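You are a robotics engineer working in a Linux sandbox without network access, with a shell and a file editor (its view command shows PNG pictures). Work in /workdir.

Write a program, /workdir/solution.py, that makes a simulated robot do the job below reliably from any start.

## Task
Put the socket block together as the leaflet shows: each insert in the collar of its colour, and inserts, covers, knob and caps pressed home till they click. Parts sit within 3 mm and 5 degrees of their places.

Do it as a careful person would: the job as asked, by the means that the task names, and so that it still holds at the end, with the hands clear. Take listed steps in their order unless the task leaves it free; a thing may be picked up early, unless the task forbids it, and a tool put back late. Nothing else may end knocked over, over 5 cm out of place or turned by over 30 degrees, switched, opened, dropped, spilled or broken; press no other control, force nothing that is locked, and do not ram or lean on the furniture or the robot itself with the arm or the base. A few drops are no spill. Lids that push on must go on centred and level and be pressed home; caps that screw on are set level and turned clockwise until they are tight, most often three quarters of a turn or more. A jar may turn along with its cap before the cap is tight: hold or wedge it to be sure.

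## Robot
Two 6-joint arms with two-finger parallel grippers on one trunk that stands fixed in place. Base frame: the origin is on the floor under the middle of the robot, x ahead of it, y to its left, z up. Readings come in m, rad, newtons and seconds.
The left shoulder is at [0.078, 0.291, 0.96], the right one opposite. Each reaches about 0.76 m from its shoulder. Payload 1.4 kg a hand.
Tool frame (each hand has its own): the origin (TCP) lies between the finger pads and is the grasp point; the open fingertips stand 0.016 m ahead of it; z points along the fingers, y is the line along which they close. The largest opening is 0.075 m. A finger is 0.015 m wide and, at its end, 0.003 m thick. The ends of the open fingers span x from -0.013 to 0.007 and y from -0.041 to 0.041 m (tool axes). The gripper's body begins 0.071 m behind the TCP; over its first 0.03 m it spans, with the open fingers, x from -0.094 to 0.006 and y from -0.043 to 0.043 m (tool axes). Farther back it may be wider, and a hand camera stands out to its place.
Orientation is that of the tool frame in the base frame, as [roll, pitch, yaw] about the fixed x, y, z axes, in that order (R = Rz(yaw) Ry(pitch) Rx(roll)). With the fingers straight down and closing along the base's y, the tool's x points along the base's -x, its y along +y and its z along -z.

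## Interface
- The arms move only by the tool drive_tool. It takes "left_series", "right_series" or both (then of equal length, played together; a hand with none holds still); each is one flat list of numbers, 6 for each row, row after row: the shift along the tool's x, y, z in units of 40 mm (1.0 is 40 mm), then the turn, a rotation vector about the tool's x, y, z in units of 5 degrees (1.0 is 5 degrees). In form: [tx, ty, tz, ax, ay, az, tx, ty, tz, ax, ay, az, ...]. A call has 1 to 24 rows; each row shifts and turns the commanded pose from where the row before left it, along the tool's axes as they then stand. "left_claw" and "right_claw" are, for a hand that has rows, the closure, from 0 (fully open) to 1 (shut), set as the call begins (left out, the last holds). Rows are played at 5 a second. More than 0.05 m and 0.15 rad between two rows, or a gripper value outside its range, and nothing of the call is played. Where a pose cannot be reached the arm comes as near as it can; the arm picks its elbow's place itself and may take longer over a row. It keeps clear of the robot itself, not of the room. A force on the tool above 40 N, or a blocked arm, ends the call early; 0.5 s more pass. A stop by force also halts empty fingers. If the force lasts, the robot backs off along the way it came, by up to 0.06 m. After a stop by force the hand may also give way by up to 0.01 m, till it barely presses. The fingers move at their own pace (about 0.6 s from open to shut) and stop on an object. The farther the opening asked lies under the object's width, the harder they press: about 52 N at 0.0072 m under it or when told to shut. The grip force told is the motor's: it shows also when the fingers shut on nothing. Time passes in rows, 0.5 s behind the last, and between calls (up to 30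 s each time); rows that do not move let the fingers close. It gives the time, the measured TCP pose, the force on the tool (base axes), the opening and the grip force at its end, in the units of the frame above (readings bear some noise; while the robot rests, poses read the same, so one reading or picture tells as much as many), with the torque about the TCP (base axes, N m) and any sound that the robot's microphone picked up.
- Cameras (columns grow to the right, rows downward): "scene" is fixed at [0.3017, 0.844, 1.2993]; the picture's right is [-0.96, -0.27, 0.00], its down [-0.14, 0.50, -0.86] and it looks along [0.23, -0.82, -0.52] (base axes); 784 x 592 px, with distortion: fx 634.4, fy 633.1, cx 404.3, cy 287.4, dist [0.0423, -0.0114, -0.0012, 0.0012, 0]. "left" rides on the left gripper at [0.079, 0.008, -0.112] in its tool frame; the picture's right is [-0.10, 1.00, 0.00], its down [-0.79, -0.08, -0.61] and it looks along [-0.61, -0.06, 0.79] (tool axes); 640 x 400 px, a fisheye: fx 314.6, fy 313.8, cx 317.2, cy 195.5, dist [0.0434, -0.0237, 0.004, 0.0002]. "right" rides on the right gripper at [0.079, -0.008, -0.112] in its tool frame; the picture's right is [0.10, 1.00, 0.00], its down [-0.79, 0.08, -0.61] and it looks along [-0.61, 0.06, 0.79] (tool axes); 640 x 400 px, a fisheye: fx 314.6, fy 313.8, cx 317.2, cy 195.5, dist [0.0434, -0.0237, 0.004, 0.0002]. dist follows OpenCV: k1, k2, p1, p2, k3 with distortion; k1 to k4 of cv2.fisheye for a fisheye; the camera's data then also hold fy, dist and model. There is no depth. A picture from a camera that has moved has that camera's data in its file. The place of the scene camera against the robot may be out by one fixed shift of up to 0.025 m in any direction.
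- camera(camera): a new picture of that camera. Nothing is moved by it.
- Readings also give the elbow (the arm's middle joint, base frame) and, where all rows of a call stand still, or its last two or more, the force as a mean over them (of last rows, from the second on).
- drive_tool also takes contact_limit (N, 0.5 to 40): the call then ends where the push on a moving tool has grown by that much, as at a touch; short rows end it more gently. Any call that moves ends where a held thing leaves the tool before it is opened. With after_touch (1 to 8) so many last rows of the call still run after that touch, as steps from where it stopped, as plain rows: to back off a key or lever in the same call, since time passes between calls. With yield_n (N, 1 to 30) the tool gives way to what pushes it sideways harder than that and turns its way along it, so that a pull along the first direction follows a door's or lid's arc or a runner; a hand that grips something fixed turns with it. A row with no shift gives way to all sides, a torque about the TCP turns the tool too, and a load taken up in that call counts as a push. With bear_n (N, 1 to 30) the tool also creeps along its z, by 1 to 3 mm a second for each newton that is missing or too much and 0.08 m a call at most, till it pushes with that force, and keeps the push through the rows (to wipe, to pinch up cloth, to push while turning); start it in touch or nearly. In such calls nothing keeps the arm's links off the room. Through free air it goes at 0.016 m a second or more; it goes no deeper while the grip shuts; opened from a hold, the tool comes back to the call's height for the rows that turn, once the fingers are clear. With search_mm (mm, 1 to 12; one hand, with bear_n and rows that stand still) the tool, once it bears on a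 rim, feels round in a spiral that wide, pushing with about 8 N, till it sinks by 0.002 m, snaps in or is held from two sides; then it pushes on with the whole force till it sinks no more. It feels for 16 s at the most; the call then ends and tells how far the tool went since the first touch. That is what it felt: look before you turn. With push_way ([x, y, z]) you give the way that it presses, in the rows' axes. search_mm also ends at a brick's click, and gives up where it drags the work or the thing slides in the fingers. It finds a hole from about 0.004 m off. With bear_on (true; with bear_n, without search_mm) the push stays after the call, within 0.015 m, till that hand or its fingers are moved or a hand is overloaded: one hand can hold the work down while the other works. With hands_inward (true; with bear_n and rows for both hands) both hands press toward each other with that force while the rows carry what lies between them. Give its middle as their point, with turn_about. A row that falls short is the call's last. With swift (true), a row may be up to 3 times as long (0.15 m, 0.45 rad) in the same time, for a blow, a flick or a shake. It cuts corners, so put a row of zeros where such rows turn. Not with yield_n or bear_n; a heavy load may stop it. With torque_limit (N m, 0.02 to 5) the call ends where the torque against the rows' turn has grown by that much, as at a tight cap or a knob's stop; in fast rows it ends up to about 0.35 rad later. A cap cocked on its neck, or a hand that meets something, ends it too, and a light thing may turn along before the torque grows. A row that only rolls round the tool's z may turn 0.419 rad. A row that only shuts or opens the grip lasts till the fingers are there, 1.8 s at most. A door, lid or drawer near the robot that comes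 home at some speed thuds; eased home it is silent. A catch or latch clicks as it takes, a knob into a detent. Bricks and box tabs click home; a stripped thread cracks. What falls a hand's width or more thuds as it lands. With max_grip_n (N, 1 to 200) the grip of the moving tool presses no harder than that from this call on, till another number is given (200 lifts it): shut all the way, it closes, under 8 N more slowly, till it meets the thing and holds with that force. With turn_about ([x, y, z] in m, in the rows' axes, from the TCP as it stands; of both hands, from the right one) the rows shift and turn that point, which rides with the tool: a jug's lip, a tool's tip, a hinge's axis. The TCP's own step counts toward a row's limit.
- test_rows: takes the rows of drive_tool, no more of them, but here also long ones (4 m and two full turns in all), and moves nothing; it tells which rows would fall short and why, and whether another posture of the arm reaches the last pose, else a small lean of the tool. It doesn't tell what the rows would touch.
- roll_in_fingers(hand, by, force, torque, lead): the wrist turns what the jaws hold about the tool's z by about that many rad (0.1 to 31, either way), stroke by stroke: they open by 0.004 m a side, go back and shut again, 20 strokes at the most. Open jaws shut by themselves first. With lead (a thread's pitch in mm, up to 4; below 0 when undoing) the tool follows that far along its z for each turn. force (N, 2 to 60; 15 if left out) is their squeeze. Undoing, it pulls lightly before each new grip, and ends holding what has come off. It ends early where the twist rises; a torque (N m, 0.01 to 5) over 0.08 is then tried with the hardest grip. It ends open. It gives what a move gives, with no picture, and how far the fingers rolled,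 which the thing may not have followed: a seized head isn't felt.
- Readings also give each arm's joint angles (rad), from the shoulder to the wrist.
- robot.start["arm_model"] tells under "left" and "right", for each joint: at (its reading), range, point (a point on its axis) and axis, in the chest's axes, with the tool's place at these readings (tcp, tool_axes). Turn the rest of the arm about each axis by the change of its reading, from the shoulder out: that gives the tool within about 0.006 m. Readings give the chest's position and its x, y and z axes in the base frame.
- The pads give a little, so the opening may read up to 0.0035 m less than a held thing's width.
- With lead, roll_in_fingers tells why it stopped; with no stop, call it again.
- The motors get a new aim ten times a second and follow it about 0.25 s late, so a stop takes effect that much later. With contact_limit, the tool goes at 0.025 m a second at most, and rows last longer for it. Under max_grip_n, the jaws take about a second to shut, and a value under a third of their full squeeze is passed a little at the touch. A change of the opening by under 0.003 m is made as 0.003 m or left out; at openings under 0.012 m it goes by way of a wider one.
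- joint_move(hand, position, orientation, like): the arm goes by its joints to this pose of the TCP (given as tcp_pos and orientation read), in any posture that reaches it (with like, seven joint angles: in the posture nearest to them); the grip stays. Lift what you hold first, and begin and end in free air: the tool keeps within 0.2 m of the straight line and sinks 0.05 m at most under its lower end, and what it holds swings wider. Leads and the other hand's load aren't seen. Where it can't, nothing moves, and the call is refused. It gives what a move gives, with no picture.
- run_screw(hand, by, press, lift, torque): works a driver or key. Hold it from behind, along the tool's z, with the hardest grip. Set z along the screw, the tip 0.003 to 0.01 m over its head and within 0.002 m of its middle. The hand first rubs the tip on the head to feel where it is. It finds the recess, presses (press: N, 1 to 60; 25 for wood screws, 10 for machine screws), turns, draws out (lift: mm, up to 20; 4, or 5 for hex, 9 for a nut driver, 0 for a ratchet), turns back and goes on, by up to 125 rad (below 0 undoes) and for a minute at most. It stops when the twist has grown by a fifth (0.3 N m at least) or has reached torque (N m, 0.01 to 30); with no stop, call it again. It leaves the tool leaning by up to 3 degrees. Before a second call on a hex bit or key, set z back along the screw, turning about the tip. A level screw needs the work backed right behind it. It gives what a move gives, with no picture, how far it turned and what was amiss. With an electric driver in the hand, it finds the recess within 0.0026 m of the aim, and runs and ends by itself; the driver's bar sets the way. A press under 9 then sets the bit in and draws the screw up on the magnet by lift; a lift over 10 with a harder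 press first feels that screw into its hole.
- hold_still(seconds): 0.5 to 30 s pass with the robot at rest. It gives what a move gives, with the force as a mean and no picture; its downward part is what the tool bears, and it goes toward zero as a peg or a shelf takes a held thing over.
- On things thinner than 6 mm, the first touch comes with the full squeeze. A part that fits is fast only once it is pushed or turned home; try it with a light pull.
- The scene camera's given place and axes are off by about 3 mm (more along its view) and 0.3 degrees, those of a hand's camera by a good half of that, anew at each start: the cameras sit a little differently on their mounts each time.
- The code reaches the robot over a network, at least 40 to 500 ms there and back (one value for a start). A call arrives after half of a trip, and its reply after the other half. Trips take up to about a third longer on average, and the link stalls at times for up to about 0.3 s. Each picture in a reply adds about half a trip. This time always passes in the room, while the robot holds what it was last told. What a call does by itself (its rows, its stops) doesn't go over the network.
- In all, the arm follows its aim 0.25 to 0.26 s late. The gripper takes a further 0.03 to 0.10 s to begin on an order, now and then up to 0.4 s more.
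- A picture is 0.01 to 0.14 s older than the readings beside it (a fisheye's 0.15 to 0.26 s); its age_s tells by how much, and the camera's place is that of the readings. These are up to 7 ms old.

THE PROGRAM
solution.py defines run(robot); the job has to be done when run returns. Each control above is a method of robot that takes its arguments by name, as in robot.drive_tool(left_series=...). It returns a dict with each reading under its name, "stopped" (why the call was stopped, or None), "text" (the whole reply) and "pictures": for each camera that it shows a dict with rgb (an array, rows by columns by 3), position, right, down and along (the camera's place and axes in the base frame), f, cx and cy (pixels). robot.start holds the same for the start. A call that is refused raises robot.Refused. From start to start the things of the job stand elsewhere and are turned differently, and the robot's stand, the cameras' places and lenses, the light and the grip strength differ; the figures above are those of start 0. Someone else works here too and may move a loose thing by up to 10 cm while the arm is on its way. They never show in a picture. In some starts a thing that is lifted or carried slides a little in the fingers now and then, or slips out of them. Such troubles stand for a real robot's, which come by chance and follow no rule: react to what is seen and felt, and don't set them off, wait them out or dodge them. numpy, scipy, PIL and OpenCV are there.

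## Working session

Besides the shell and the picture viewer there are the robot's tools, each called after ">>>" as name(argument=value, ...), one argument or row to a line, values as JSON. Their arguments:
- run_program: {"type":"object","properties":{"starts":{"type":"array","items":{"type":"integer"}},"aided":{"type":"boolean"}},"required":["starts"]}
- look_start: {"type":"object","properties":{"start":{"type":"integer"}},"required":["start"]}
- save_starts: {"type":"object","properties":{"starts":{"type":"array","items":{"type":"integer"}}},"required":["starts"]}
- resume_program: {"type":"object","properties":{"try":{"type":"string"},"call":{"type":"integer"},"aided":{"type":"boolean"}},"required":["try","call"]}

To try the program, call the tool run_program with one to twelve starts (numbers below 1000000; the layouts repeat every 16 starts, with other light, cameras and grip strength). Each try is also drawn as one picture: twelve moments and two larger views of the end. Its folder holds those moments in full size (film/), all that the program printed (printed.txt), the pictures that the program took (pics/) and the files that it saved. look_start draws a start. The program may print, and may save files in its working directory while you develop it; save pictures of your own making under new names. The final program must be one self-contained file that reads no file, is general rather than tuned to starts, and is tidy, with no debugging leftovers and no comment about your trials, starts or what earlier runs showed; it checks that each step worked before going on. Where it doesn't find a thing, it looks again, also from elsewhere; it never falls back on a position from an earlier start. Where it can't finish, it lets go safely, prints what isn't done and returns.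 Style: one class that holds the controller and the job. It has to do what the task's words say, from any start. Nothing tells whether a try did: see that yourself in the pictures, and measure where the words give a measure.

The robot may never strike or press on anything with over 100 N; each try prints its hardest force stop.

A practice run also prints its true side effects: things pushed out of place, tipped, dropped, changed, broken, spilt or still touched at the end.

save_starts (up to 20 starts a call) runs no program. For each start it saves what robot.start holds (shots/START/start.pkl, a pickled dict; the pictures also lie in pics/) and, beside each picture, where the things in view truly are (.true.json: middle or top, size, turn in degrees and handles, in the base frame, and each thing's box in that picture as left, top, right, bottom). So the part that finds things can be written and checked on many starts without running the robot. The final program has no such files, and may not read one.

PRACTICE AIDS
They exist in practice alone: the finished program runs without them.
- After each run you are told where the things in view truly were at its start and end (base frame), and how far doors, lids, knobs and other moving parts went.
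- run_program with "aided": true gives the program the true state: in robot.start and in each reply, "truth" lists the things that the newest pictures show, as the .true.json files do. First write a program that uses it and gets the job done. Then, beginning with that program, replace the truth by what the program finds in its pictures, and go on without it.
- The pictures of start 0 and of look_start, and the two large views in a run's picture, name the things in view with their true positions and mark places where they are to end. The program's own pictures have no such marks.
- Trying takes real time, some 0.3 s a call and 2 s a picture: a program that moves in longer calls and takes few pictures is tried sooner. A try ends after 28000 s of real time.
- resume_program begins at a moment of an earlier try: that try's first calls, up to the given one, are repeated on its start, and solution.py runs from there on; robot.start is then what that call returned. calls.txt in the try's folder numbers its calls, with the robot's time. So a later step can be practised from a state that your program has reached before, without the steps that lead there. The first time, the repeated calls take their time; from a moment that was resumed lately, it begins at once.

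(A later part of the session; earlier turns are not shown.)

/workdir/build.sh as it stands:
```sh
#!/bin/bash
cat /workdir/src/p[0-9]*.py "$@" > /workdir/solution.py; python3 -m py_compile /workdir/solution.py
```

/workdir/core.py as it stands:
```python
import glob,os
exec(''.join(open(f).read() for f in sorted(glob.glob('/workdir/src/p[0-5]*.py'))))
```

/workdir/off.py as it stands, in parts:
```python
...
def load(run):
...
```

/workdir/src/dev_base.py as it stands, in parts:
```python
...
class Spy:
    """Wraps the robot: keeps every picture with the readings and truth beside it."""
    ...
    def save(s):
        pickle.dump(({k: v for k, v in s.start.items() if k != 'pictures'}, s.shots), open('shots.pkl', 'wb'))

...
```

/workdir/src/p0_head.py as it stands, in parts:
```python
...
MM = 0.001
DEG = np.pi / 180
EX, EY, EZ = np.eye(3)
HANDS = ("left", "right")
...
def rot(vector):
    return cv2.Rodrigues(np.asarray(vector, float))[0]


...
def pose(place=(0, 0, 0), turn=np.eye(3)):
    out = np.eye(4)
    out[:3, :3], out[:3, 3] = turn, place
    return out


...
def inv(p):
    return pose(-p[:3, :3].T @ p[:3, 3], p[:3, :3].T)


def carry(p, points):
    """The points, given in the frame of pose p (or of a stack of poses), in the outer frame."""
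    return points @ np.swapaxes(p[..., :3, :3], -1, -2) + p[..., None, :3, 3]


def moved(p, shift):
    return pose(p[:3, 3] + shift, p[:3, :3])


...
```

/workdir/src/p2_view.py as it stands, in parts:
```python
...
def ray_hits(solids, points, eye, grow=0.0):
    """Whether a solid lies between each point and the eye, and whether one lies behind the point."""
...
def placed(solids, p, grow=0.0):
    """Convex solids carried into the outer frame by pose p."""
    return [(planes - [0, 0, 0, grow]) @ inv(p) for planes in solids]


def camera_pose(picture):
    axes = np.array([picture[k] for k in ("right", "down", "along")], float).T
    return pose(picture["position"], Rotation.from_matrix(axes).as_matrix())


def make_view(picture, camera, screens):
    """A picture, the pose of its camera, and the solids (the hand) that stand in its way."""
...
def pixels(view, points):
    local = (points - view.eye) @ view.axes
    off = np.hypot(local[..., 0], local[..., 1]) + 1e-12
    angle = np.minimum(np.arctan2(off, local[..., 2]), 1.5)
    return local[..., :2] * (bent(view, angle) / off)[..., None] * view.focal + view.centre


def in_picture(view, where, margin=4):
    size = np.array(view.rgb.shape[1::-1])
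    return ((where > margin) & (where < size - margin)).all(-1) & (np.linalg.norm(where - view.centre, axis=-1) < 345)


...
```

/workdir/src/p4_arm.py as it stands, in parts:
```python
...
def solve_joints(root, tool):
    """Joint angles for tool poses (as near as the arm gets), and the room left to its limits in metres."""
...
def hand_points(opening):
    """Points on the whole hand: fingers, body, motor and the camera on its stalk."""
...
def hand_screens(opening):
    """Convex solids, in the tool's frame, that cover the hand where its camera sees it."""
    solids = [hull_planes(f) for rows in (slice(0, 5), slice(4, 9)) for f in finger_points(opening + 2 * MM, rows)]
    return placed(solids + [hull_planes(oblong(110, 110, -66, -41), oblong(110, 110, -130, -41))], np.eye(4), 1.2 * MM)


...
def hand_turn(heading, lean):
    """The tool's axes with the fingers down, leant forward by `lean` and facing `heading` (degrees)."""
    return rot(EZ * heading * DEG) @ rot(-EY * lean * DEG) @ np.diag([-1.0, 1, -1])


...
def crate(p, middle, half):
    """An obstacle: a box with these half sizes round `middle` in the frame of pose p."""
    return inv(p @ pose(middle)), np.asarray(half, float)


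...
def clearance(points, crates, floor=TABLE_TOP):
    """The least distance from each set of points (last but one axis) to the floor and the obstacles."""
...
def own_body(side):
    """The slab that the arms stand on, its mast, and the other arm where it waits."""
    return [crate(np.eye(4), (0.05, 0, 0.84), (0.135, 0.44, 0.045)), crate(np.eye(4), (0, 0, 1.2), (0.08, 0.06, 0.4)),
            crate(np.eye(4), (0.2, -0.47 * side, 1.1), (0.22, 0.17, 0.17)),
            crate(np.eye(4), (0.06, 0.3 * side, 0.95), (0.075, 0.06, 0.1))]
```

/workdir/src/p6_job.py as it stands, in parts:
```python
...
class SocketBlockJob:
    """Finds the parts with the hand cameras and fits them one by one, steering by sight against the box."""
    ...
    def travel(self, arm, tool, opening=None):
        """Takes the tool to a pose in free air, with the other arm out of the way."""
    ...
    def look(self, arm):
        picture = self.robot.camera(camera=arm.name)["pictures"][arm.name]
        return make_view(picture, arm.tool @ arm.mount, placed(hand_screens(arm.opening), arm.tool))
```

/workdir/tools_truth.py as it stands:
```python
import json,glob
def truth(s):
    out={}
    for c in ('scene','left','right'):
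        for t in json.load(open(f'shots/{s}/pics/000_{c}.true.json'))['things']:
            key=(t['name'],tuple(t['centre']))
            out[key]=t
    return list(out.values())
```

View /workdir/v/s.png

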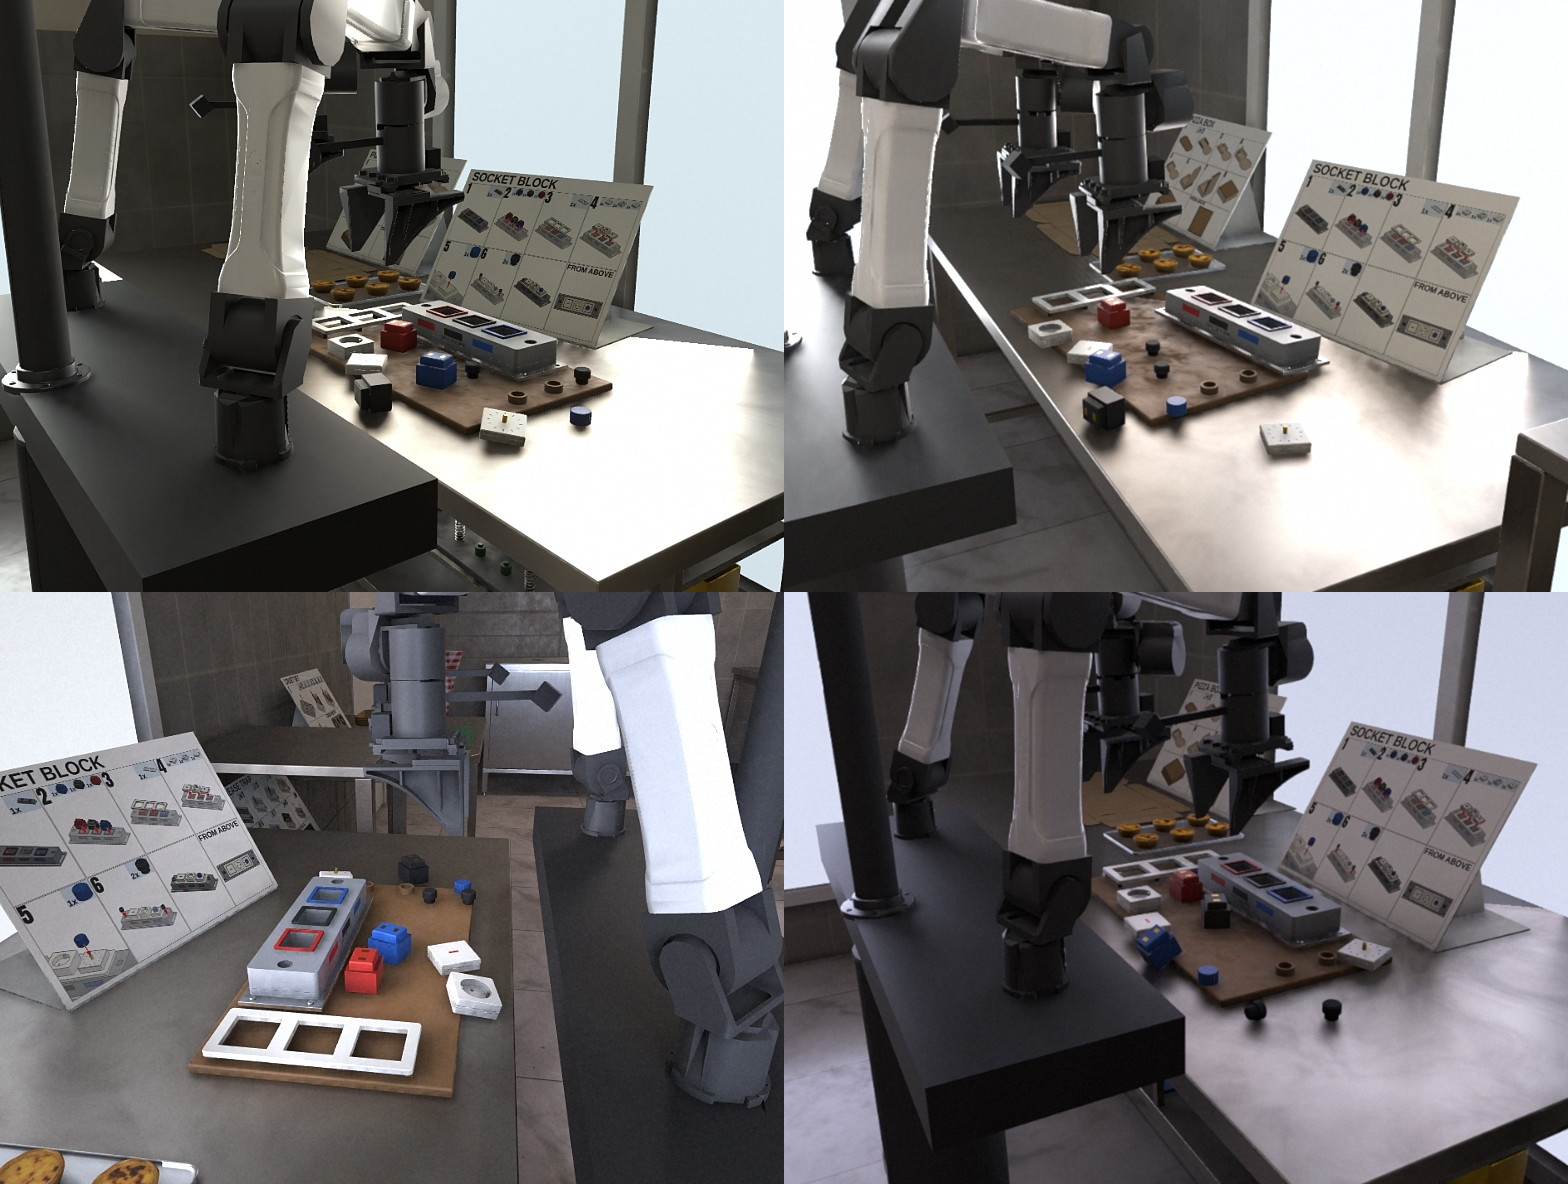

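```bash
cd /workdir && python3 - <<'E'
from tools_truth import truth
import json
print(sorted({t['name'] for s in range(16) for t in truth(s)}))
print(json.load(open('shots/3/pics/000_scene.true.json')).keys())
ab={'wall box':'BOX','brown parts board':'BRD','socket insert':'iK','switch insert':'iR','timer insert':'iB','cover frame':'FR','socket cover':'cK','switch cover':'cR','timer cover':'cB','timer knob':'kn','blanking cap':'cap'}
for s in range(16):
    T=truth(s); o=[]
    for n,a in ab.items():
        for t in T:
            if t['name']==n: o.append(f"{a}({t['centre'][0]*1000:.0f},{t['centre'][1]*1000:.0f},{t['centre'][2]*1000:.0f} y{t['yaw']:.0f}"+(f" t{t['tilt']:.0f}" if t.get('tilt') else '')+')')
    print(s,' '.join(o))
print([t for t in truth(3) if t['name'] not in ab][:6])
E
```

```text
['blanking cap', 'brown parts board', 'cover frame', 'socket cover', 'socket insert', 'switch cover', 'switch insert', 'tart', 'timer cover', 'timer insert', 'timer knob', 'wall box']
dict_keys(['time_s', 'things'])
0 BOX(596,132,777 y-98) BRD(525,157,751 y-98) iK(380,81,773 y39) iR(521,243,773 y-98) iB(383,-100,768 y-52 t15) FR(564,362,765 y-8) cK(400,275,762 y-139) cR(452,175,760 y153) cB(499,-197,752 y-166) kn(601,-93,760 y-136) cap(622,-183,751 y-112) cap(413,-42,763 y59)
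1 BOX(611,56,777 y-89) BRD(536,70,751 y-89) iK(357,-30,760 y-106 t90) iR(514,133,773 y-68) iB(465,-35,773 y115) FR(545,278,765 y1) cK(437,158,762 y-89) cR(415,76,760 y48) cB(439,-210,759 y-135 t11) kn(554,-232,748 y-115) cap(525,-45,763 y-171) cap(640,-154,763 y-61)
2 BOX(580,-54,777 y-88) BRD(474,3,751 y-91) iK(382,-278,761 y149) iR(428,105,773 y114) iB(427,304,761 y-161) FR(488,211,765 y-1) cK(332,121,762 y104 t20) cR(376,4,760 y-91) cB(337,-87,764 y-113) kn(434,10,760 y-6) cap(485,-230,763 y59) cap(290,-204,751 y-75 t180)
3 BOX(642,-29,777 y-78 t6) BRD(505,39,751 y-83) iK(345,-184,760 y104 t90) iR(480,122,773 y-83) iB(386,-86,773 y123) FR(493,247,765 y7) cK(361,103,762 y6) cR(395,5,760 y49) cB(536,-338,752 y160) kn(438,-220,760 y-163) cap(466,-111,763 y-8) cap(487,-30,763 y-120)
4 BOX(484,95,777 y-90) BRD(410,110,751 y-90) iK(306,-187,760 y164 t90) iR(391,405,761 y64) iB(257,290,770 y12 t26) FR(422,318,765 y0) cK(382,215,762 y-115) cR(334,117,760 y-117) cB(259,8,761 y-70 t16) kn(442,-166,748 y118) cap(234,-63,751 y169 t180) cap(370,-26,763 y-67)
5 BOX(518,130,777 y-84) BRD(443,138,751 y-84) iK(437,52,773 y-84) iR(419,141,773 y-127) iB(426,-173,761 y38) FR(434,346,765 y6) cK(324,215,762 y-108) cR(355,-141,756 y-61 t13) cB(315,-34,763 y-121 t17) kn(402,-38,760 y96) cap(597,-74,763 y-86) cap(524,-191,751 y4)
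6 BOX(538,11,777 y-85) BRD(463,19,751 y-85) iK(410,-215,773 y-111) iR(425,119,773 y-79) iB(540,-323,761 y-170) FR(456,227,765 y5) cK(325,121,762 y7) cR(351,22,760 y-85) cB(345,-76,764 y-18) kn(336,-248,755 y-74 t34) cap(453,-9,763 y76) cap(412,-345,751 y-76)
7 BOX(525,43,777 y-94) BRD(452,64,751 y-94) iK(456,-216,767 y55 t19) iR(444,150,773 y-94) iB(341,-127,773 y92) FR(480,270,765 y-4) cK(312,215,760 y-31 t15) cR(354,72,760 y-94) cB(330,-31,764 y-165) kn(328,-197,748 y-120) cap(437,-32,763 y-4) cap(396,-81,763 y22)
8 BOX(572,-34,777 y-86) BRD(497,-24,751 y-86) iK(582,-286,768 y94 t24) iR(462,96,773 y-63) iB(426,-165,773 y-54) FR(496,184,765 y4) cK(394,60,762 y-86) cR(445,-35,760 y16) cB(421,-315,758 y-159 t13) kn(368,-41,760 y139) cap(632,-229,763 y89) cap(522,-324,751 y39)
9 BOX(587,112,777 y-91) BRD(513,129,751 y-91) iK(457,90,773 y121) iR(374,25,773 y114) iB(395,-227,761 y12) FR(530,336,765 y-1) cK(426,245,762 y-118) cR(385,119,760 y-97) cB(545,-232,752 y156) kn(374,-68,760 y17) cap(616,-141,751 y-40) cap(453,-237,751 y-78)
10 BOX(571,39,777 y-83) BRD(496,45,751 y-83) iK(496,-84,773 y4) iR(391,-95,773 y177) iB(481,43,773 y-83) FR(482,253,765 y7) cK(387,122,762 y-83) cR(398,32,760 y-83) cB(391,-171,764 y-41) kn(492,-308,748 y18) cap(644,-172,763 y28) cap(391,-26,763 y82)
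11 BOX(608,-78,775 y-87 t6) BRD(470,22,751 y-90) iK(535,130,773 y-37) iR(454,107,773 y-90) iB(477,-129,773 y30) FR(481,230,765 y0) cK(369,138,762 y170) cR(317,30,757 y99 t17) cB(438,13,764 y89) kn(379,-283,748 y26) cap(478,-286,751 y2) cap(540,-286,751 y-96)
12 BOX(477,-39,777 y-90) BRD(403,-24,751 y-90) iK(378,-329,761 y-56) iR(389,49,773 y-90) iB(369,-26,773 y-21) FR(415,184,765 y0) cK(251,65,759 y104 t16) cR(281,-22,760 y26) cB(512,-287,761 y-71 t15) kn(284,-262,760 y-142) cap(335,-211,763 y-72) cap(272,-215,763 y-105)
13 BOX(527,-27,777 y-91) BRD(453,-10,751 y-91) iK(428,-43,773 y-114) iR(439,75,773 y-91) iB(296,-106,769 y2 t27) FR(468,197,765 y-1) cK(356,81,762 y-91) cR(324,-17,760 y-95) cB(547,-249,764 y-67) kn(321,-204,760 y-171) cap(332,-300,752 y96 t90) cap(417,-343,751 y38)
14 BOX(566,128,777 y-97) BRD(494,153,751 y-97) iK(598,-80,773 y40) iR(490,239,773 y-97) iB(369,70,773 y-151) FR(532,357,765 y-7) cK(378,271,762 y-89) cR(357,173,760 y-177) cB(446,-3,764 y-30) kn(393,-72,760 y45) cap(460,-111,751 y-67) cap(450,127,763 y152)
15 BOX(584,95,777 y-90) BRD(510,110,751 y-90) iK(447,-173,761 y-37) iR(483,-58,773 y14) iB(495,110,773 y-90) FR(522,318,765 y0) cK(507,412,750 y-17) cR(361,165,758 y165 t17) cB(446,21,764 y-20) kn(319,-138,748 y-68 t180) cap(425,-43,763 y0) cap(686,-135,751 y17 t180)
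[]
```

```bash
cd /workdir && cat > t9.py <<'E'
from off import *
st=pickle.load(open('shots/0/start.pkl','rb')); pic=st['pictures']['left']
p=np.array(st['arm_model']['left']['point'])+st['chest position']; root=np.r_[p[0,:2],p[1,2]]
T0=pose(st['left_tcp_pos'],Rotation.from_euler('xyz',st['left_orientation']).as_matrix()); mount=inv(T0)@camera_pose(pic)
v=make_view(pic,np.eye(4),[])
X,Y=np.meshgrid(np.arange(.21,.73,.02),np.arange(-.44,.441,.02),indexing='ij'); G=np.c_[X.ravel(),Y.ravel(),np.full(X.size,.76)]
scr=placed(hand_screens(.075),np.eye(4),3*MM)
def q(T):
    c=T@mount; v.eye=c[:3,3]; v.axes=c[:3,:3]
    ok=in_picture(v,pixels(v,G),30)&~ray_hits(placed(scr,T),G,v.eye)[0]
    d=np.linalg.norm(G-v.eye,axis=1); el=(v.eye[2]-.76)/d
    return (ok*np.clip(.3/d,0,1)**1.5*np.clip(el/.7,0,1)).reshape(X.shape)
C=[];Q=[]
for x,y,z,hd,ln in itertools.product(np.arange(.28,.54,.04),np.arange(.0,.45,.06),(.93,.97),range(-105,61,15),(-15,0,15,30)):
    T=pose((x,y,z),hand_turn(hd,ln))
    if solve_joints(root,T)[1]>.02 and clearance(carry(T,hand_points(.075)),own_body(1))>.03 and carry(T,hand_points(.075))[:,0].max()<.62:
        a=q(T); C.append((round(x,2),round(y,2),z,hd,ln)); Q.append(a+a[:,::-1])
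Q=np.array(Q); print(len(C))
f=lambda S:(1-np.exp(-S/1.2)).mean((-1,-2))
for n in (4,5,6):
    ch=[]
    for it in range(4*n):
        if len(ch)==n: ch.pop(0)
        S=Q[ch].sum(0) if ch else 0; ch.append(int(np.argmax(f(S+Q))))
    S=Q[ch].sum(0); print(n,[C[c] for c in ch],f(S),S.min())
    print(np.round(S[::3,::4],1))
E
python3 t9.py | sed 's/np.float64//g'
```

```text
3140
4 [((0.32), (0.24), 0.97, -30, 15), ((0.32), (0.12), 0.97, -30, 15), ((0.36), (0.36), 0.93, -90, -15), ((0.36), (0.06), 0.97, -30, 15)] 0.7805843124031544 0.7306768098048886
[[1.  1.5 0.9 1.2 1.  1.9 1.9 1.  1.2 0.9 1.5 1. ]
 [1.4 1.6 0.9 2.  2.4 1.9 1.9 2.4 2.  0.9 1.6 1.4]
 [1.5 1.6 1.8 2.8 2.3 3.4 3.4 2.3 2.8 1.8 1.6 1.5]
 [1.5 1.6 2.6 2.7 3.  4.  4.  3.  2.7 2.6 1.6 1.5]
 [1.4 2.3 1.9 2.1 2.1 3.2 3.2 2.1 2.1 1.9 2.3 1.4]
 [1.4 2.  2.6 1.9 2.7 2.8 2.8 2.7 1.9 2.6 2.  1.4]
 [1.2 2.1 2.2 1.7 1.8 2.  2.  1.8 1.7 2.2 2.1 1.2]
 [1.3 1.7 2.  1.9 1.6 1.6 1.6 1.6 1.9 2.  1.7 1.3]
 [1.1 1.4 1.8 1.7 1.7 1.  1.  1.7 1.7 1.8 1.4 1.1]]
5 [((0.4), (0.36), 0.93, -45, 15), ((0.44), (0.24), 0.93, -45, 15), ((0.28), (0.06), 0.97, -15, 15), ((0.36), (0.0), 0.97, -30, 15), ((0.36), (0.36), 0.93, -90, -15)] 0.8478517315419856 0.9686558675866901
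[[1.3 1.4 1.2 2.3 1.7 1.6 1.6 1.7 2.3 1.2 1.4 1.3]
 [1.6 1.8 1.2 3.1 2.6 2.5 2.5 2.6 3.1 1.2 1.8 1.6]
 [1.6 1.9 3.  3.1 4.2 3.4 3.4 4.2 3.1 3.  1.9 1.6]
 [1.6 2.2 3.5 4.5 4.  4.  4.  4.  4.5 3.5 2.2 1.6]
 [1.4 2.9 2.2 2.7 2.2 2.8 2.8 2.2 2.7 2.2 2.9 1.4]
 [2.3 2.3 3.  3.1 2.9 2.9 2.9 2.9 3.1 3.  2.3 2.3]
 [1.9 2.7 3.3 2.6 2.5 3.1 3.1 2.5 2.6 3.3 2.7 1.9]
 [2.1 2.2 2.3 2.2 2.2 2.3 2.3 2.2 2.2 2.3 2.2 2.1]
 [1.7 1.9 1.8 1.6 1.7 1.7 1.7 1.7 1.6 1.8 1.9 1.7]]
6 [((0.28), (0.06), 0.97, -15, 15), ((0.32), (0.18), 0.97, -30, 15), ((0.48), (0.42), 0.93, -75, 15), ((0.36), (0.0), 0.97, -30, 15), ((0.36), (0.36), 0.93, -90, -15), ((0.44), (0.24), 0.93, -45, 15)] 0.8929140623655607 1.3227381841101522
[[1.3 2.1 1.8 2.2 1.8 1.8 1.8 1.8 2.2 1.8 2.1 1.3]
 [1.7 2.7 1.9 2.9 2.6 3.3 3.3 2.6 2.9 1.9 2.7 1.7]
 [1.7 2.8 2.9 3.  4.8 4.  4.  4.8 3.  2.9 2.8 1.7]
 [1.7 3.3 3.5 4.9 4.4 4.6 4.6 4.4 4.9 3.5 3.3 1.7]
 [1.5 3.7 3.  3.3 3.2 3.9 3.9 3.2 3.3 3.  3.7 1.5]
 [1.8 3.  3.6 3.7 3.4 4.3 4.3 3.4 3.7 3.6 3.  1.8]
 [1.6 3.3 3.9 3.1 3.2 3.8 3.8 3.2 3.1 3.9 3.3 1.6]
 [2.8 2.8 2.7 2.  2.5 2.7 2.7 2.5 2.  2.7 2.8 2.8]
 [2.3 2.5 2.7 1.4 1.7 2.2 2.2 1.7 1.4 2.7 2.5 2.3]]
```

```bash
cd /workdir && cat > src/dev_collect.py <<'E'
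SURVEY=[(0.28,0.06,0.97,-15,15),(0.36,0.03,0.97,-30,15),(0.44,0.24,0.93,-45,15),(0.48,0.42,0.93,-75,15),(0.36,0.36,0.93,-90,-15),(0.32,0.30,0.97,5,15)]
def run(robot):
    r=Spy(robot); J=SocketBlockJob(r); rng=np.random.default_rng(int(robot.start['left_tcp_pos'][0]*1e4))
    r.mounts=[a.mount for a in J.arms]; pickle.dump((r.mounts,{h:robot.start['pictures'][h] for h in HANDS}),open('mounts.pkl','wb'))
    tb=r.truth['wall box']; J.box.pose=pose(np.array(tb['centre'])-[0,0,0.025],rot(EZ*tb['yaw']*DEG))
    for arm in J.arms:
        for x,y,z,hd,ln in SURVEY:
            r.tag='survey'; J.travel(arm,pose((x,y*arm.side,z),hand_turn(hd*arm.side,ln))); J.look(arm)
    done=set()
    for arm in J.arms[::-1]:
        things={k:t for k,t in r.truth.items() if any(w in k for w in('insert','cover','knob','cap'))}
        crates=own_body(arm.side)+[crate(J.box.pose,(0,0,.025),(.16,.052,.035))]+[crate(pose(t['centre'],rot(EZ*t['yaw']*DEG)),(0,0,0),np.array(t['size'])/2+.004) for t in things.values()]
        def ok(T,m=0.018): return solve_joints(arm.root,T)[1]>0.012 and clearance(carry(T,hand_points(.075)),crates,0.752)>m
        for k,t in things.items():
            if k in done or (arm.side<0 and t['centre'][1]>0): continue
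            for i in range(400):
                T=pose(t['centre'],hand_turn(rng.uniform(-130,130),rng.uniform(-20,45))); T=moved(T,EZ*(t['size'][2]/2+0.045)+rng.normal(0,.004,3))
                if ok(T): r.tag=k; J.travel(arm,T); J.look(arm); done.add(k); break
        for sx in (0.071*rng.integers(-1,2),-0.129*arm.side):
            for ln in range(int(rng.integers(10,35)),55,3):
                T=pose(carry(J.box.pose,np.array([[sx,0,0.10]]))[0],hand_turn(tb['yaw']+90,ln))
                if ok(T,0.005): r.tag='box'; J.travel(arm,T); J.look(arm); break
    r.save()
E
./build.sh src/dev_base.py src/dev_collect.py
```

```text
(no output)
```

>>> run_program(
  starts=[16,17,18,19,20,21,22,23],
  aided=true,
)

```text
start 16: the program ran to its end; ended at 90 s after 55 calls; force stops 0; side effects: none; picture: runs/023_start16/film.png
truly, at the start (base frame, m): wall box middle [0.596, 0.132, 0.777], turned -98.0 degrees; cover frame middle [0.564, 0.362, 0.765], turned -8.0 degrees; switch insert middle [0.521, 0.243, 0.773], turned -98.0 degrees; socket insert middle [0.38, 0.081, 0.773], turned 39.0 degrees; timer insert middle [0.383, -0.1, 0.768], turned -52.0 degrees; switch cover middle [0.452, 0.175, 0.76], turned 153.0 degrees; socket cover middle [0.4, 0.275, 0.762], turned -139.0 degrees; timer cover middle [0.499, -0.197, 0.752], turned -166.0 degrees; timer knob middle [0.601, -0.093, 0.76], turned -136.0 degrees; blanking cap middle [0.622, -0.183, 0.751], turned -112.0 degrees; blanking cap middle [0.413, -0.042, 0.763], turned 59.0 degrees; brown parts board middle [0.525, 0.157, 0.751], turned -98.0 degrees
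truly, at the end (base frame, m): wall box middle [0.596, 0.132, 0.777], turned -98.0 degrees; cover frame middle [0.564, 0.362, 0.765], turned -8.0 degrees; switch insert middle [0.521, 0.243, 0.773], turned -98.0 degrees; socket insert middle [0.38, 0.081, 0.773], turned 39.0 degrees; timer insert middle [0.383, -0.1, 0.768], turned -52.0 degrees; switch cover middle [0.452, 0.175, 0.76], turned 153.0 degrees; socket cover middle [0.4, 0.275, 0.762], turned -139.0 degrees; timer cover middle [0.499, -0.197, 0.752], turned -166.0 degrees; timer knob middle [0.601, -0.093, 0.76], turned -136.0 degrees; blanking cap middle [0.622, -0.183, 0.751], turned -112.0 degrees; blanking cap middle [0.413, -0.042, 0.763], turned 59.0 degrees; brown parts board middle [0.525, 0.157, 0.751], turned -98.0 degrees; socket block leaflet middle [0.879, 0.203, 0.873], turned -97.0 degrees; tart middle [0.616, 0.533, 0.754], turned 147.0 degrees; tart middle [0.7, 0.533, 0.754], turned -99.0 degrees; tart middle [0.784, 0.533, 0.754], turned 15.0 degrees

start 17: the program ran to its end; ended at 82 s after 56 calls; force stops 0; side effects: none; picture: runs/023_start17/film.png
truly, at the start (base frame, m): wall box middle [0.611, 0.056, 0.777], turned -89.0 degrees; cover frame middle [0.545, 0.278, 0.765], turned 1.0 degrees; switch insert middle [0.514, 0.133, 0.773], turned -68.0 degrees; socket insert middle [0.357, -0.03, 0.76], turned -106.0 degrees; timer insert middle [0.465, -0.035, 0.773], turned 115.0 degrees; switch cover middle [0.415, 0.076, 0.76], turned 48.0 degrees; socket cover middle [0.437, 0.158, 0.762], turned -89.0 degrees; timer cover middle [0.439, -0.21, 0.759], turned -135.0 degrees; timer knob middle [0.554, -0.232, 0.748], turned -115.0 degrees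; blanking cap middle [0.525, -0.045, 0.763], turned -171.0 degrees; blanking cap middle [0.64, -0.154, 0.763], turned -61.0 degrees; brown parts board middle [0.536, 0.07, 0.751], turned -89.0 degrees
truly, at the end (base frame, m): wall box middle [0.611, 0.056, 0.777], turned -89.0 degrees; cover frame middle [0.545, 0.278, 0.765], turned 1.0 degrees; switch insert middle [0.514, 0.133, 0.773], turned -68.0 degrees; socket insert middle [0.357, -0.03, 0.76], turned -106.0 degrees; timer insert middle [0.465, -0.035, 0.773], turned 115.0 degrees; switch cover middle [0.415, 0.076, 0.76], turned 48.0 degrees; socket cover middle [0.437, 0.158, 0.762], turned -89.0 degrees; timer cover middle [0.439, -0.21, 0.759], turned -135.0 degrees; timer knob middle [0.554, -0.232, 0.748], turned -115.0 degrees; blanking cap middle [0.525, -0.045, 0.763], turned -171.0 degrees; blanking cap middle [0.64, -0.154, 0.763], turned -61.0 degrees; brown parts board middle [0.536, 0.07, 0.751], turned -89.0 degrees; socket block leaflet middle [0.863, 0.188, 0.873], turned -81.0 degrees; tart middle [0.616, 0.483, 0.754], turned 147.0 degrees; tart middle [0.7, 0.483, 0.754], turned -99.0 degrees; tart middle [0.784, 0.483, 0.754], turned 15.0 degrees

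start 18: the program ran to its end; ended at 99 s after 58 calls; force stops 0; side effects: none; picture: runs/023_start18/film.png
truly, at the start (base frame, m): wall box middle [0.58, -0.054, 0.777], turned -88.0 degrees; cover frame middle [0.488, 0.211, 0.765], turned -1.0 degrees; switch insert middle [0.428, 0.105, 0.773], turned 114.0 degrees; socket insert middle [0.382, -0.278, 0.761], turned 149.0 degrees; timer insert middle [0.427, 0.304, 0.761], turned -161.0 degrees; switch cover middle [0.376, 0.004, 0.76], turned -91.0 degrees; socket cover middle [0.332, 0.121, 0.762], turned 104.0 degrees; timer cover middle [0.337, -0.087, 0.764], turned -113.0 degrees; timer knob middle [0.434, 0.01, 0.76], turned -6.0 degrees; blanking cap middle [0.485, -0.23, 0.763], turned 59.0 degrees; blanking cap middle [0.29, -0.204, 0.751], turned -75.0 degrees; brown parts board middle [0.474, 0.003, 0.751], turned -91.0 degrees
truly, at the end (base frame, m): wall box middle [0.58, -0.054, 0.777], turned -88.0 degrees; cover frame middle [0.488, 0.211, 0.765], turned -1.0 degrees; switch insert middle [0.428, 0.105, 0.773], turned 114.0 degrees; socket insert middle [0.382, -0.278, 0.761], turned 149.0 degrees; timer insert middle [0.427, 0.304, 0.761], turned -161.0 degrees; switch cover middle [0.376, 0.004, 0.76], turned -91.0 degrees; socket cover middle [0.332, 0.121, 0.762], turned 104.0 degrees; timer cover middle [0.337, -0.087, 0.764], turned -113.0 degrees; timer knob middle [0.434, 0.01, 0.76], turned -6.0 degrees; blanking cap middle [0.485, -0.23, 0.763], turned 59.0 degrees; blanking cap middle [0.29, -0.204, 0.751], turned -75.0 degrees; brown parts board middle [0.474, 0.003, 0.751], turned -91.0 degrees; socket block leaflet middle [0.83, 0.013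, 0.873], turned -100.0 degrees; tart middle [0.566, 0.433, 0.754], turned 147.0 degrees; tart middle [0.65, 0.432, 0.754], turned -99.0 degrees; tart middle [0.734, 0.433, 0.754], turned 15.0 degrees
truly, parts that move: pizza box left front ear turns from 90 (shut) to 0 (open) degrees: -0 at the start, -0 to -0 on the way, -0 at the end

start 19: the program ran to its end; ended at 89 s after 58 calls; force stops 0; side effects: none; picture: runs/023_start19/film.png
truly, at the start (base frame, m): wall box middle [0.642, -0.029, 0.777], turned -78.0 degrees; cover frame middle [0.493, 0.247, 0.765], turned 7.0 degrees; switch insert middle [0.48, 0.122, 0.773], turned -83.0 degrees; socket insert middle [0.345, -0.184, 0.76], turned 104.0 degrees; timer insert middle [0.386, -0.086, 0.773], turned 123.0 degrees; switch cover middle [0.395, 0.005, 0.76], turned 49.0 degrees; socket cover middle [0.361, 0.103, 0.762], turned 6.0 degrees; timer cover middle [0.536, -0.338, 0.752], turned 160.0 degrees; timer knob middle [0.438, -0.22, 0.76], turned -163.0 degrees; blanking cap middle [0.466, -0.111, 0.763], turned -8.0 degrees; blanking cap middle [0.487, -0.03, 0.763], turned -120.0 degrees; brown parts board middle [0.505, 0.039, 0.751], turned -83.0 degrees
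truly, at the end (base frame, m): wall box middle [0.642, -0.029, 0.777], turned -78.0 degrees; cover frame middle [0.493, 0.247, 0.765], turned 7.0 degrees; switch insert middle [0.48, 0.122, 0.773], turned -83.0 degrees; socket insert middle [0.336, -0.229, 0.76], turned 104.0 degrees; timer insert middle [0.386, -0.086, 0.773], turned 123.0 degrees; switch cover middle [0.395, 0.005, 0.76], turned 49.0 degrees; timer cover middle [0.536, -0.338, 0.752], turned 160.0 degrees; timer knob middle [0.438, -0.22, 0.76], turned -163.0 degrees; blanking cap middle [0.466, -0.111, 0.763], turned -8.0 degrees; blanking cap middle [0.487, -0.03, 0.763], turned -120.0 degrees; brown parts board middle [0.505, 0.039, 0.751], turned -83.0 degrees; tart middle [0.616, 0.383, 0.754], turned 147.0 degrees; tart middle [0.7, 0.382, 0.754], turned -99.0 degrees; socket block leaflet middle [0.887, -0.072, 0.873], turned -78.0 degrees; tart middle [0.784, 0.383, 0.754], turned 15.0 degrees; baking tray middle [0.7, 0.424, 0.744], turned 90.0 degrees
truly, parts that move: pizza box left front ear turns from 90 (shut) to 0 (open) degrees: -0 at the start, -0 to -0 on the way, -0 at the end

start 20: the program ran to its end; ended at 86 s after 57 calls; force stops 0; side effects: none; picture: runs/023_start20/film.png
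truly, at the start (base frame, m): wall box middle [0.484, 0.095, 0.777], turned -90.0 degrees; cover frame middle [0.422, 0.318, 0.765], turned 0.0 degrees; switch insert middle [0.391, 0.405, 0.761], turned 64.0 degrees; socket insert middle [0.306, -0.187, 0.76], turned 164.0 degrees; timer insert middle [0.257, 0.29, 0.77], turned 12.0 degrees; switch cover middle [0.334, 0.117, 0.76], turned -117.0 degrees; socket cover middle [0.382, 0.215, 0.762], turned -115.0 degrees; timer cover middle [0.259, 0.008, 0.761], turned -70.0 degrees; timer knob middle [0.442, -0.166, 0.748], turned 118.0 degrees; blanking cap middle [0.234, -0.063, 0.751], turned 169.0 degrees; blanking cap middle [0.37, -0.026, 0.763], turned -67.0 degrees; brown parts board middle [0.41, 0.11, 0.751], turned -90.0 degrees; tart middle [0.516, 0.533, 0.754], turned 147.0 degrees
truly, at the end (base frame, m): wall box middle [0.484, 0.095, 0.777], turned -90.0 degrees; cover frame middle [0.422, 0.318, 0.765], turned 0.0 degrees; switch insert middle [0.391, 0.405, 0.761], turned 64.0 degrees; socket insert middle [0.306, -0.187, 0.76], turned 164.0 degrees; timer insert middle [0.257, 0.29, 0.77], turned 12.0 degrees; switch cover middle [0.334, 0.117, 0.76], turned -117.0 degrees; socket cover middle [0.382, 0.215, 0.762], turned -115.0 degrees; timer cover middle [0.259, 0.008, 0.761], turned -70.0 degrees; timer knob middle [0.442, -0.166, 0.748], turned 118.0 degrees; blanking cap middle [0.234, -0.063, 0.751], turned 169.0 degrees; blanking cap middle [0.37, -0.026, 0.763], turned -67.0 degrees; brown parts board middle [0.41, 0.11, 0.751], turned -90.0 degrees; tart middle [0.516, 0.533, 0.754], turned 147.0 degrees; tart middle [0.6, 0.532, 0.754], turned -99.0 degrees; socket block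 leaflet middle [0.787, 0.02, 0.873], turned -94.0 degrees; tart middle [0.684, 0.533, 0.754], turned 15.0 degrees

start 21: the program ran to its end; ended at 96 s after 57 calls; force stops 0; side effects: none; picture: runs/023_start21/film.png
truly, at the start (base frame, m): wall box middle [0.518, 0.13, 0.777], turned -84.0 degrees; cover frame middle [0.434, 0.346, 0.765], turned 6.0 degrees; switch insert middle [0.419, 0.141, 0.773], turned -127.0 degrees; socket insert middle [0.437, 0.052, 0.773], turned -84.0 degrees; timer insert middle [0.426, -0.173, 0.761], turned 38.0 degrees; switch cover middle [0.355, -0.141, 0.756], turned -61.0 degrees; socket cover middle [0.324, 0.215, 0.762], turned -108.0 degrees; timer cover middle [0.315, -0.034, 0.763], turned -121.0 degrees; timer knob middle [0.402, -0.038, 0.76], turned 96.0 degrees; blanking cap middle [0.597, -0.074, 0.763], turned -86.0 degrees; blanking cap middle [0.524, -0.191, 0.751], turned 4.0 degrees; brown parts board middle [0.443, 0.138, 0.751], turned -84.0 degrees
truly, at the end (base frame, m): wall box middle [0.518, 0.13, 0.777], turned -84.0 degrees; cover frame middle [0.434, 0.346, 0.765], turned 6.0 degrees; switch insert middle [0.419, 0.141, 0.773], turned -127.0 degrees; socket insert middle [0.437, 0.052, 0.773], turned -84.0 degrees; timer insert middle [0.426, -0.173, 0.761], turned 38.0 degrees; switch cover middle [0.355, -0.141, 0.756], turned -61.0 degrees; socket cover middle [0.324, 0.215, 0.762], turned -108.0 degrees; timer cover middle [0.315, -0.034, 0.763], turned -121.0 degrees; timer knob middle [0.402, -0.038, 0.76], turned 96.0 degrees; blanking cap middle [0.597, -0.074, 0.763], turned -86.0 degrees; blanking cap middle [0.524, -0.191, 0.751], turned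 4.0 degrees; brown parts board middle [0.443, 0.138, 0.751], turned -84.0 degrees; socket block leaflet middle [0.774, 0.222, 0.873], turned -84.0 degrees; tart middle [0.566, 0.533, 0.754], turned 147.0 degrees; tart middle [0.65, 0.532, 0.754], turned -99.0 degrees; baking tray middle [0.65, 0.574, 0.744], turned 90.0 degrees

start 22: the program ran to its end; ended at 89 s after 57 calls; force stops 0; side effects: none; picture: runs/023_start22/film.png
truly, at the start (base frame, m): wall box middle [0.538, 0.011, 0.777], turned -85.0 degrees; cover frame middle [0.456, 0.227, 0.765], turned 5.0 degrees; switch insert middle [0.425, 0.119, 0.773], turned -79.0 degrees; socket insert middle [0.41, -0.215, 0.773], turned -111.0 degrees; timer insert middle [0.54, -0.323, 0.761], turned -170.0 degrees; switch cover middle [0.351, 0.022, 0.76], turned -85.0 degrees; socket cover middle [0.325, 0.121, 0.762], turned 7.0 degrees; timer cover middle [0.345, -0.076, 0.764], turned -18.0 degrees; timer knob middle [0.336, -0.248, 0.755], turned -74.0 degrees; blanking cap middle [0.453, -0.009, 0.763], turned 76.0 degrees; blanking cap middle [0.412, -0.345, 0.751], turned -76.0 degrees; brown parts board middle [0.463, 0.019, 0.751], turned -85.0 degrees
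truly, at the end (base frame, m): wall box middle [0.538, 0.011, 0.777], turned -85.0 degrees; cover frame middle [0.456, 0.227, 0.765], turned 5.0 degrees; switch insert middle [0.425, 0.119, 0.773], turned -79.0 degrees; socket insert middle [0.41, -0.215, 0.773], turned -111.0 degrees; timer insert middle [0.54, -0.323, 0.761], turned -170.0 degrees; switch cover middle [0.351, 0.022, 0.76], turned -85.0 degrees; timer cover middle [0.345, -0.076, 0.764], turned -18.0 degrees; timer knob middle [0.336, -0.248, 0.755], turned -74.0 degrees; blanking cap middle [0.453, -0.009, 0.763], turned 76.0 degrees; blanking cap middle [0.412, -0.345, 0.751], turned -76.0 degrees; brown parts board middle [0.463, 0.019, 0.751], turned -85.0 degrees; tart middle [0.566, 0.383, 0.754], turned 147.0 degrees; tart middle [0.65, 0.382, 0.754], turned -99.0 degrees; baking tray middle [0.65, 0.424, 0.744], turned 90.0 degrees; tart middle [0.734, 0.383, 0.754], turned 15.0 degrees; tart middle [0.566, 0.466, 0.754], turned 90.0 degrees
truly, parts that move: pizza box left front ear turns from 90 (shut) to 0 (open) degrees: -0 at the start, -0 to -0 on the way, -0 at the end

start 23: the program ran to its end; ended at 91 s after 57 calls; force stops 0; side effects: none; picture: runs/023_start23/film.png
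truly, at the start (base frame, m): wall box middle [0.525, 0.043, 0.777], turned -94.0 degrees; cover frame middle [0.48, 0.271, 0.765], turned -4.0 degrees; switch insert middle [0.444, 0.15, 0.773], turned -94.0 degrees; socket insert middle [0.456, -0.216, 0.767], turned 55.0 degrees; timer insert middle [0.341, -0.127, 0.773], turned 92.0 degrees; switch cover middle [0.354, 0.072, 0.76], turned -94.0 degrees; socket cover middle [0.312, 0.216, 0.76], turned -31.0 degrees; timer cover middle [0.33, -0.031, 0.764], turned -165.0 degrees; timer knob middle [0.328, -0.197, 0.748], turned -120.0 degrees; blanking cap middle [0.437, -0.032, 0.763], turned -4.0 degrees; blanking cap middle [0.396, -0.081, 0.763], turned 22.0 degrees; brown parts board middle [0.452, 0.064, 0.751], turned -94.0 degrees
truly, at the end (base frame, m): wall box middle [0.525, 0.043, 0.777], turned -94.0 degrees; cover frame middle [0.48, 0.271, 0.765], turned -4.0 degrees; switch insert middle [0.444, 0.15, 0.773], turned -94.0 degrees; socket insert middle [0.456, -0.216, 0.767], turned 55.0 degrees; timer insert middle [0.341, -0.127, 0.773], turned 92.0 degrees; switch cover middle [0.354, 0.072, 0.76], turned -94.0 degrees; socket cover middle [0.312, 0.216, 0.76], turned -31.0 degrees; timer cover middle [0.33, -0.031, 0.764], turned -165.0 degrees; timer knob middle [0.328, -0.197, 0.748], turned -120.0 degrees; blanking cap middle [0.437, -0.032, 0.763], turned -4.0 degrees; blanking cap middle [0.396, -0.081, 0.763], turned 22.0 degrees; brown parts board middle [0.452, 0.064, 0.751], turned -94.0 degrees; socket block leaflet middle [0.795, 0.08, 0.873], turned -97.0 degrees; tart middle [0.516, 0.483, 0.754], turned 147.0 degrees; tart middle [0.6, 0.483, 0.754], turned -99.0 degrees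; tart middle [0.684, 0.483, 0.754], turned 15.0 degrees
truly, parts that move: pizza box left front ear turns from 90 (shut) to 0 (open) degrees: -0 at the start, -0 to -0 on the way, -0 at the end
```

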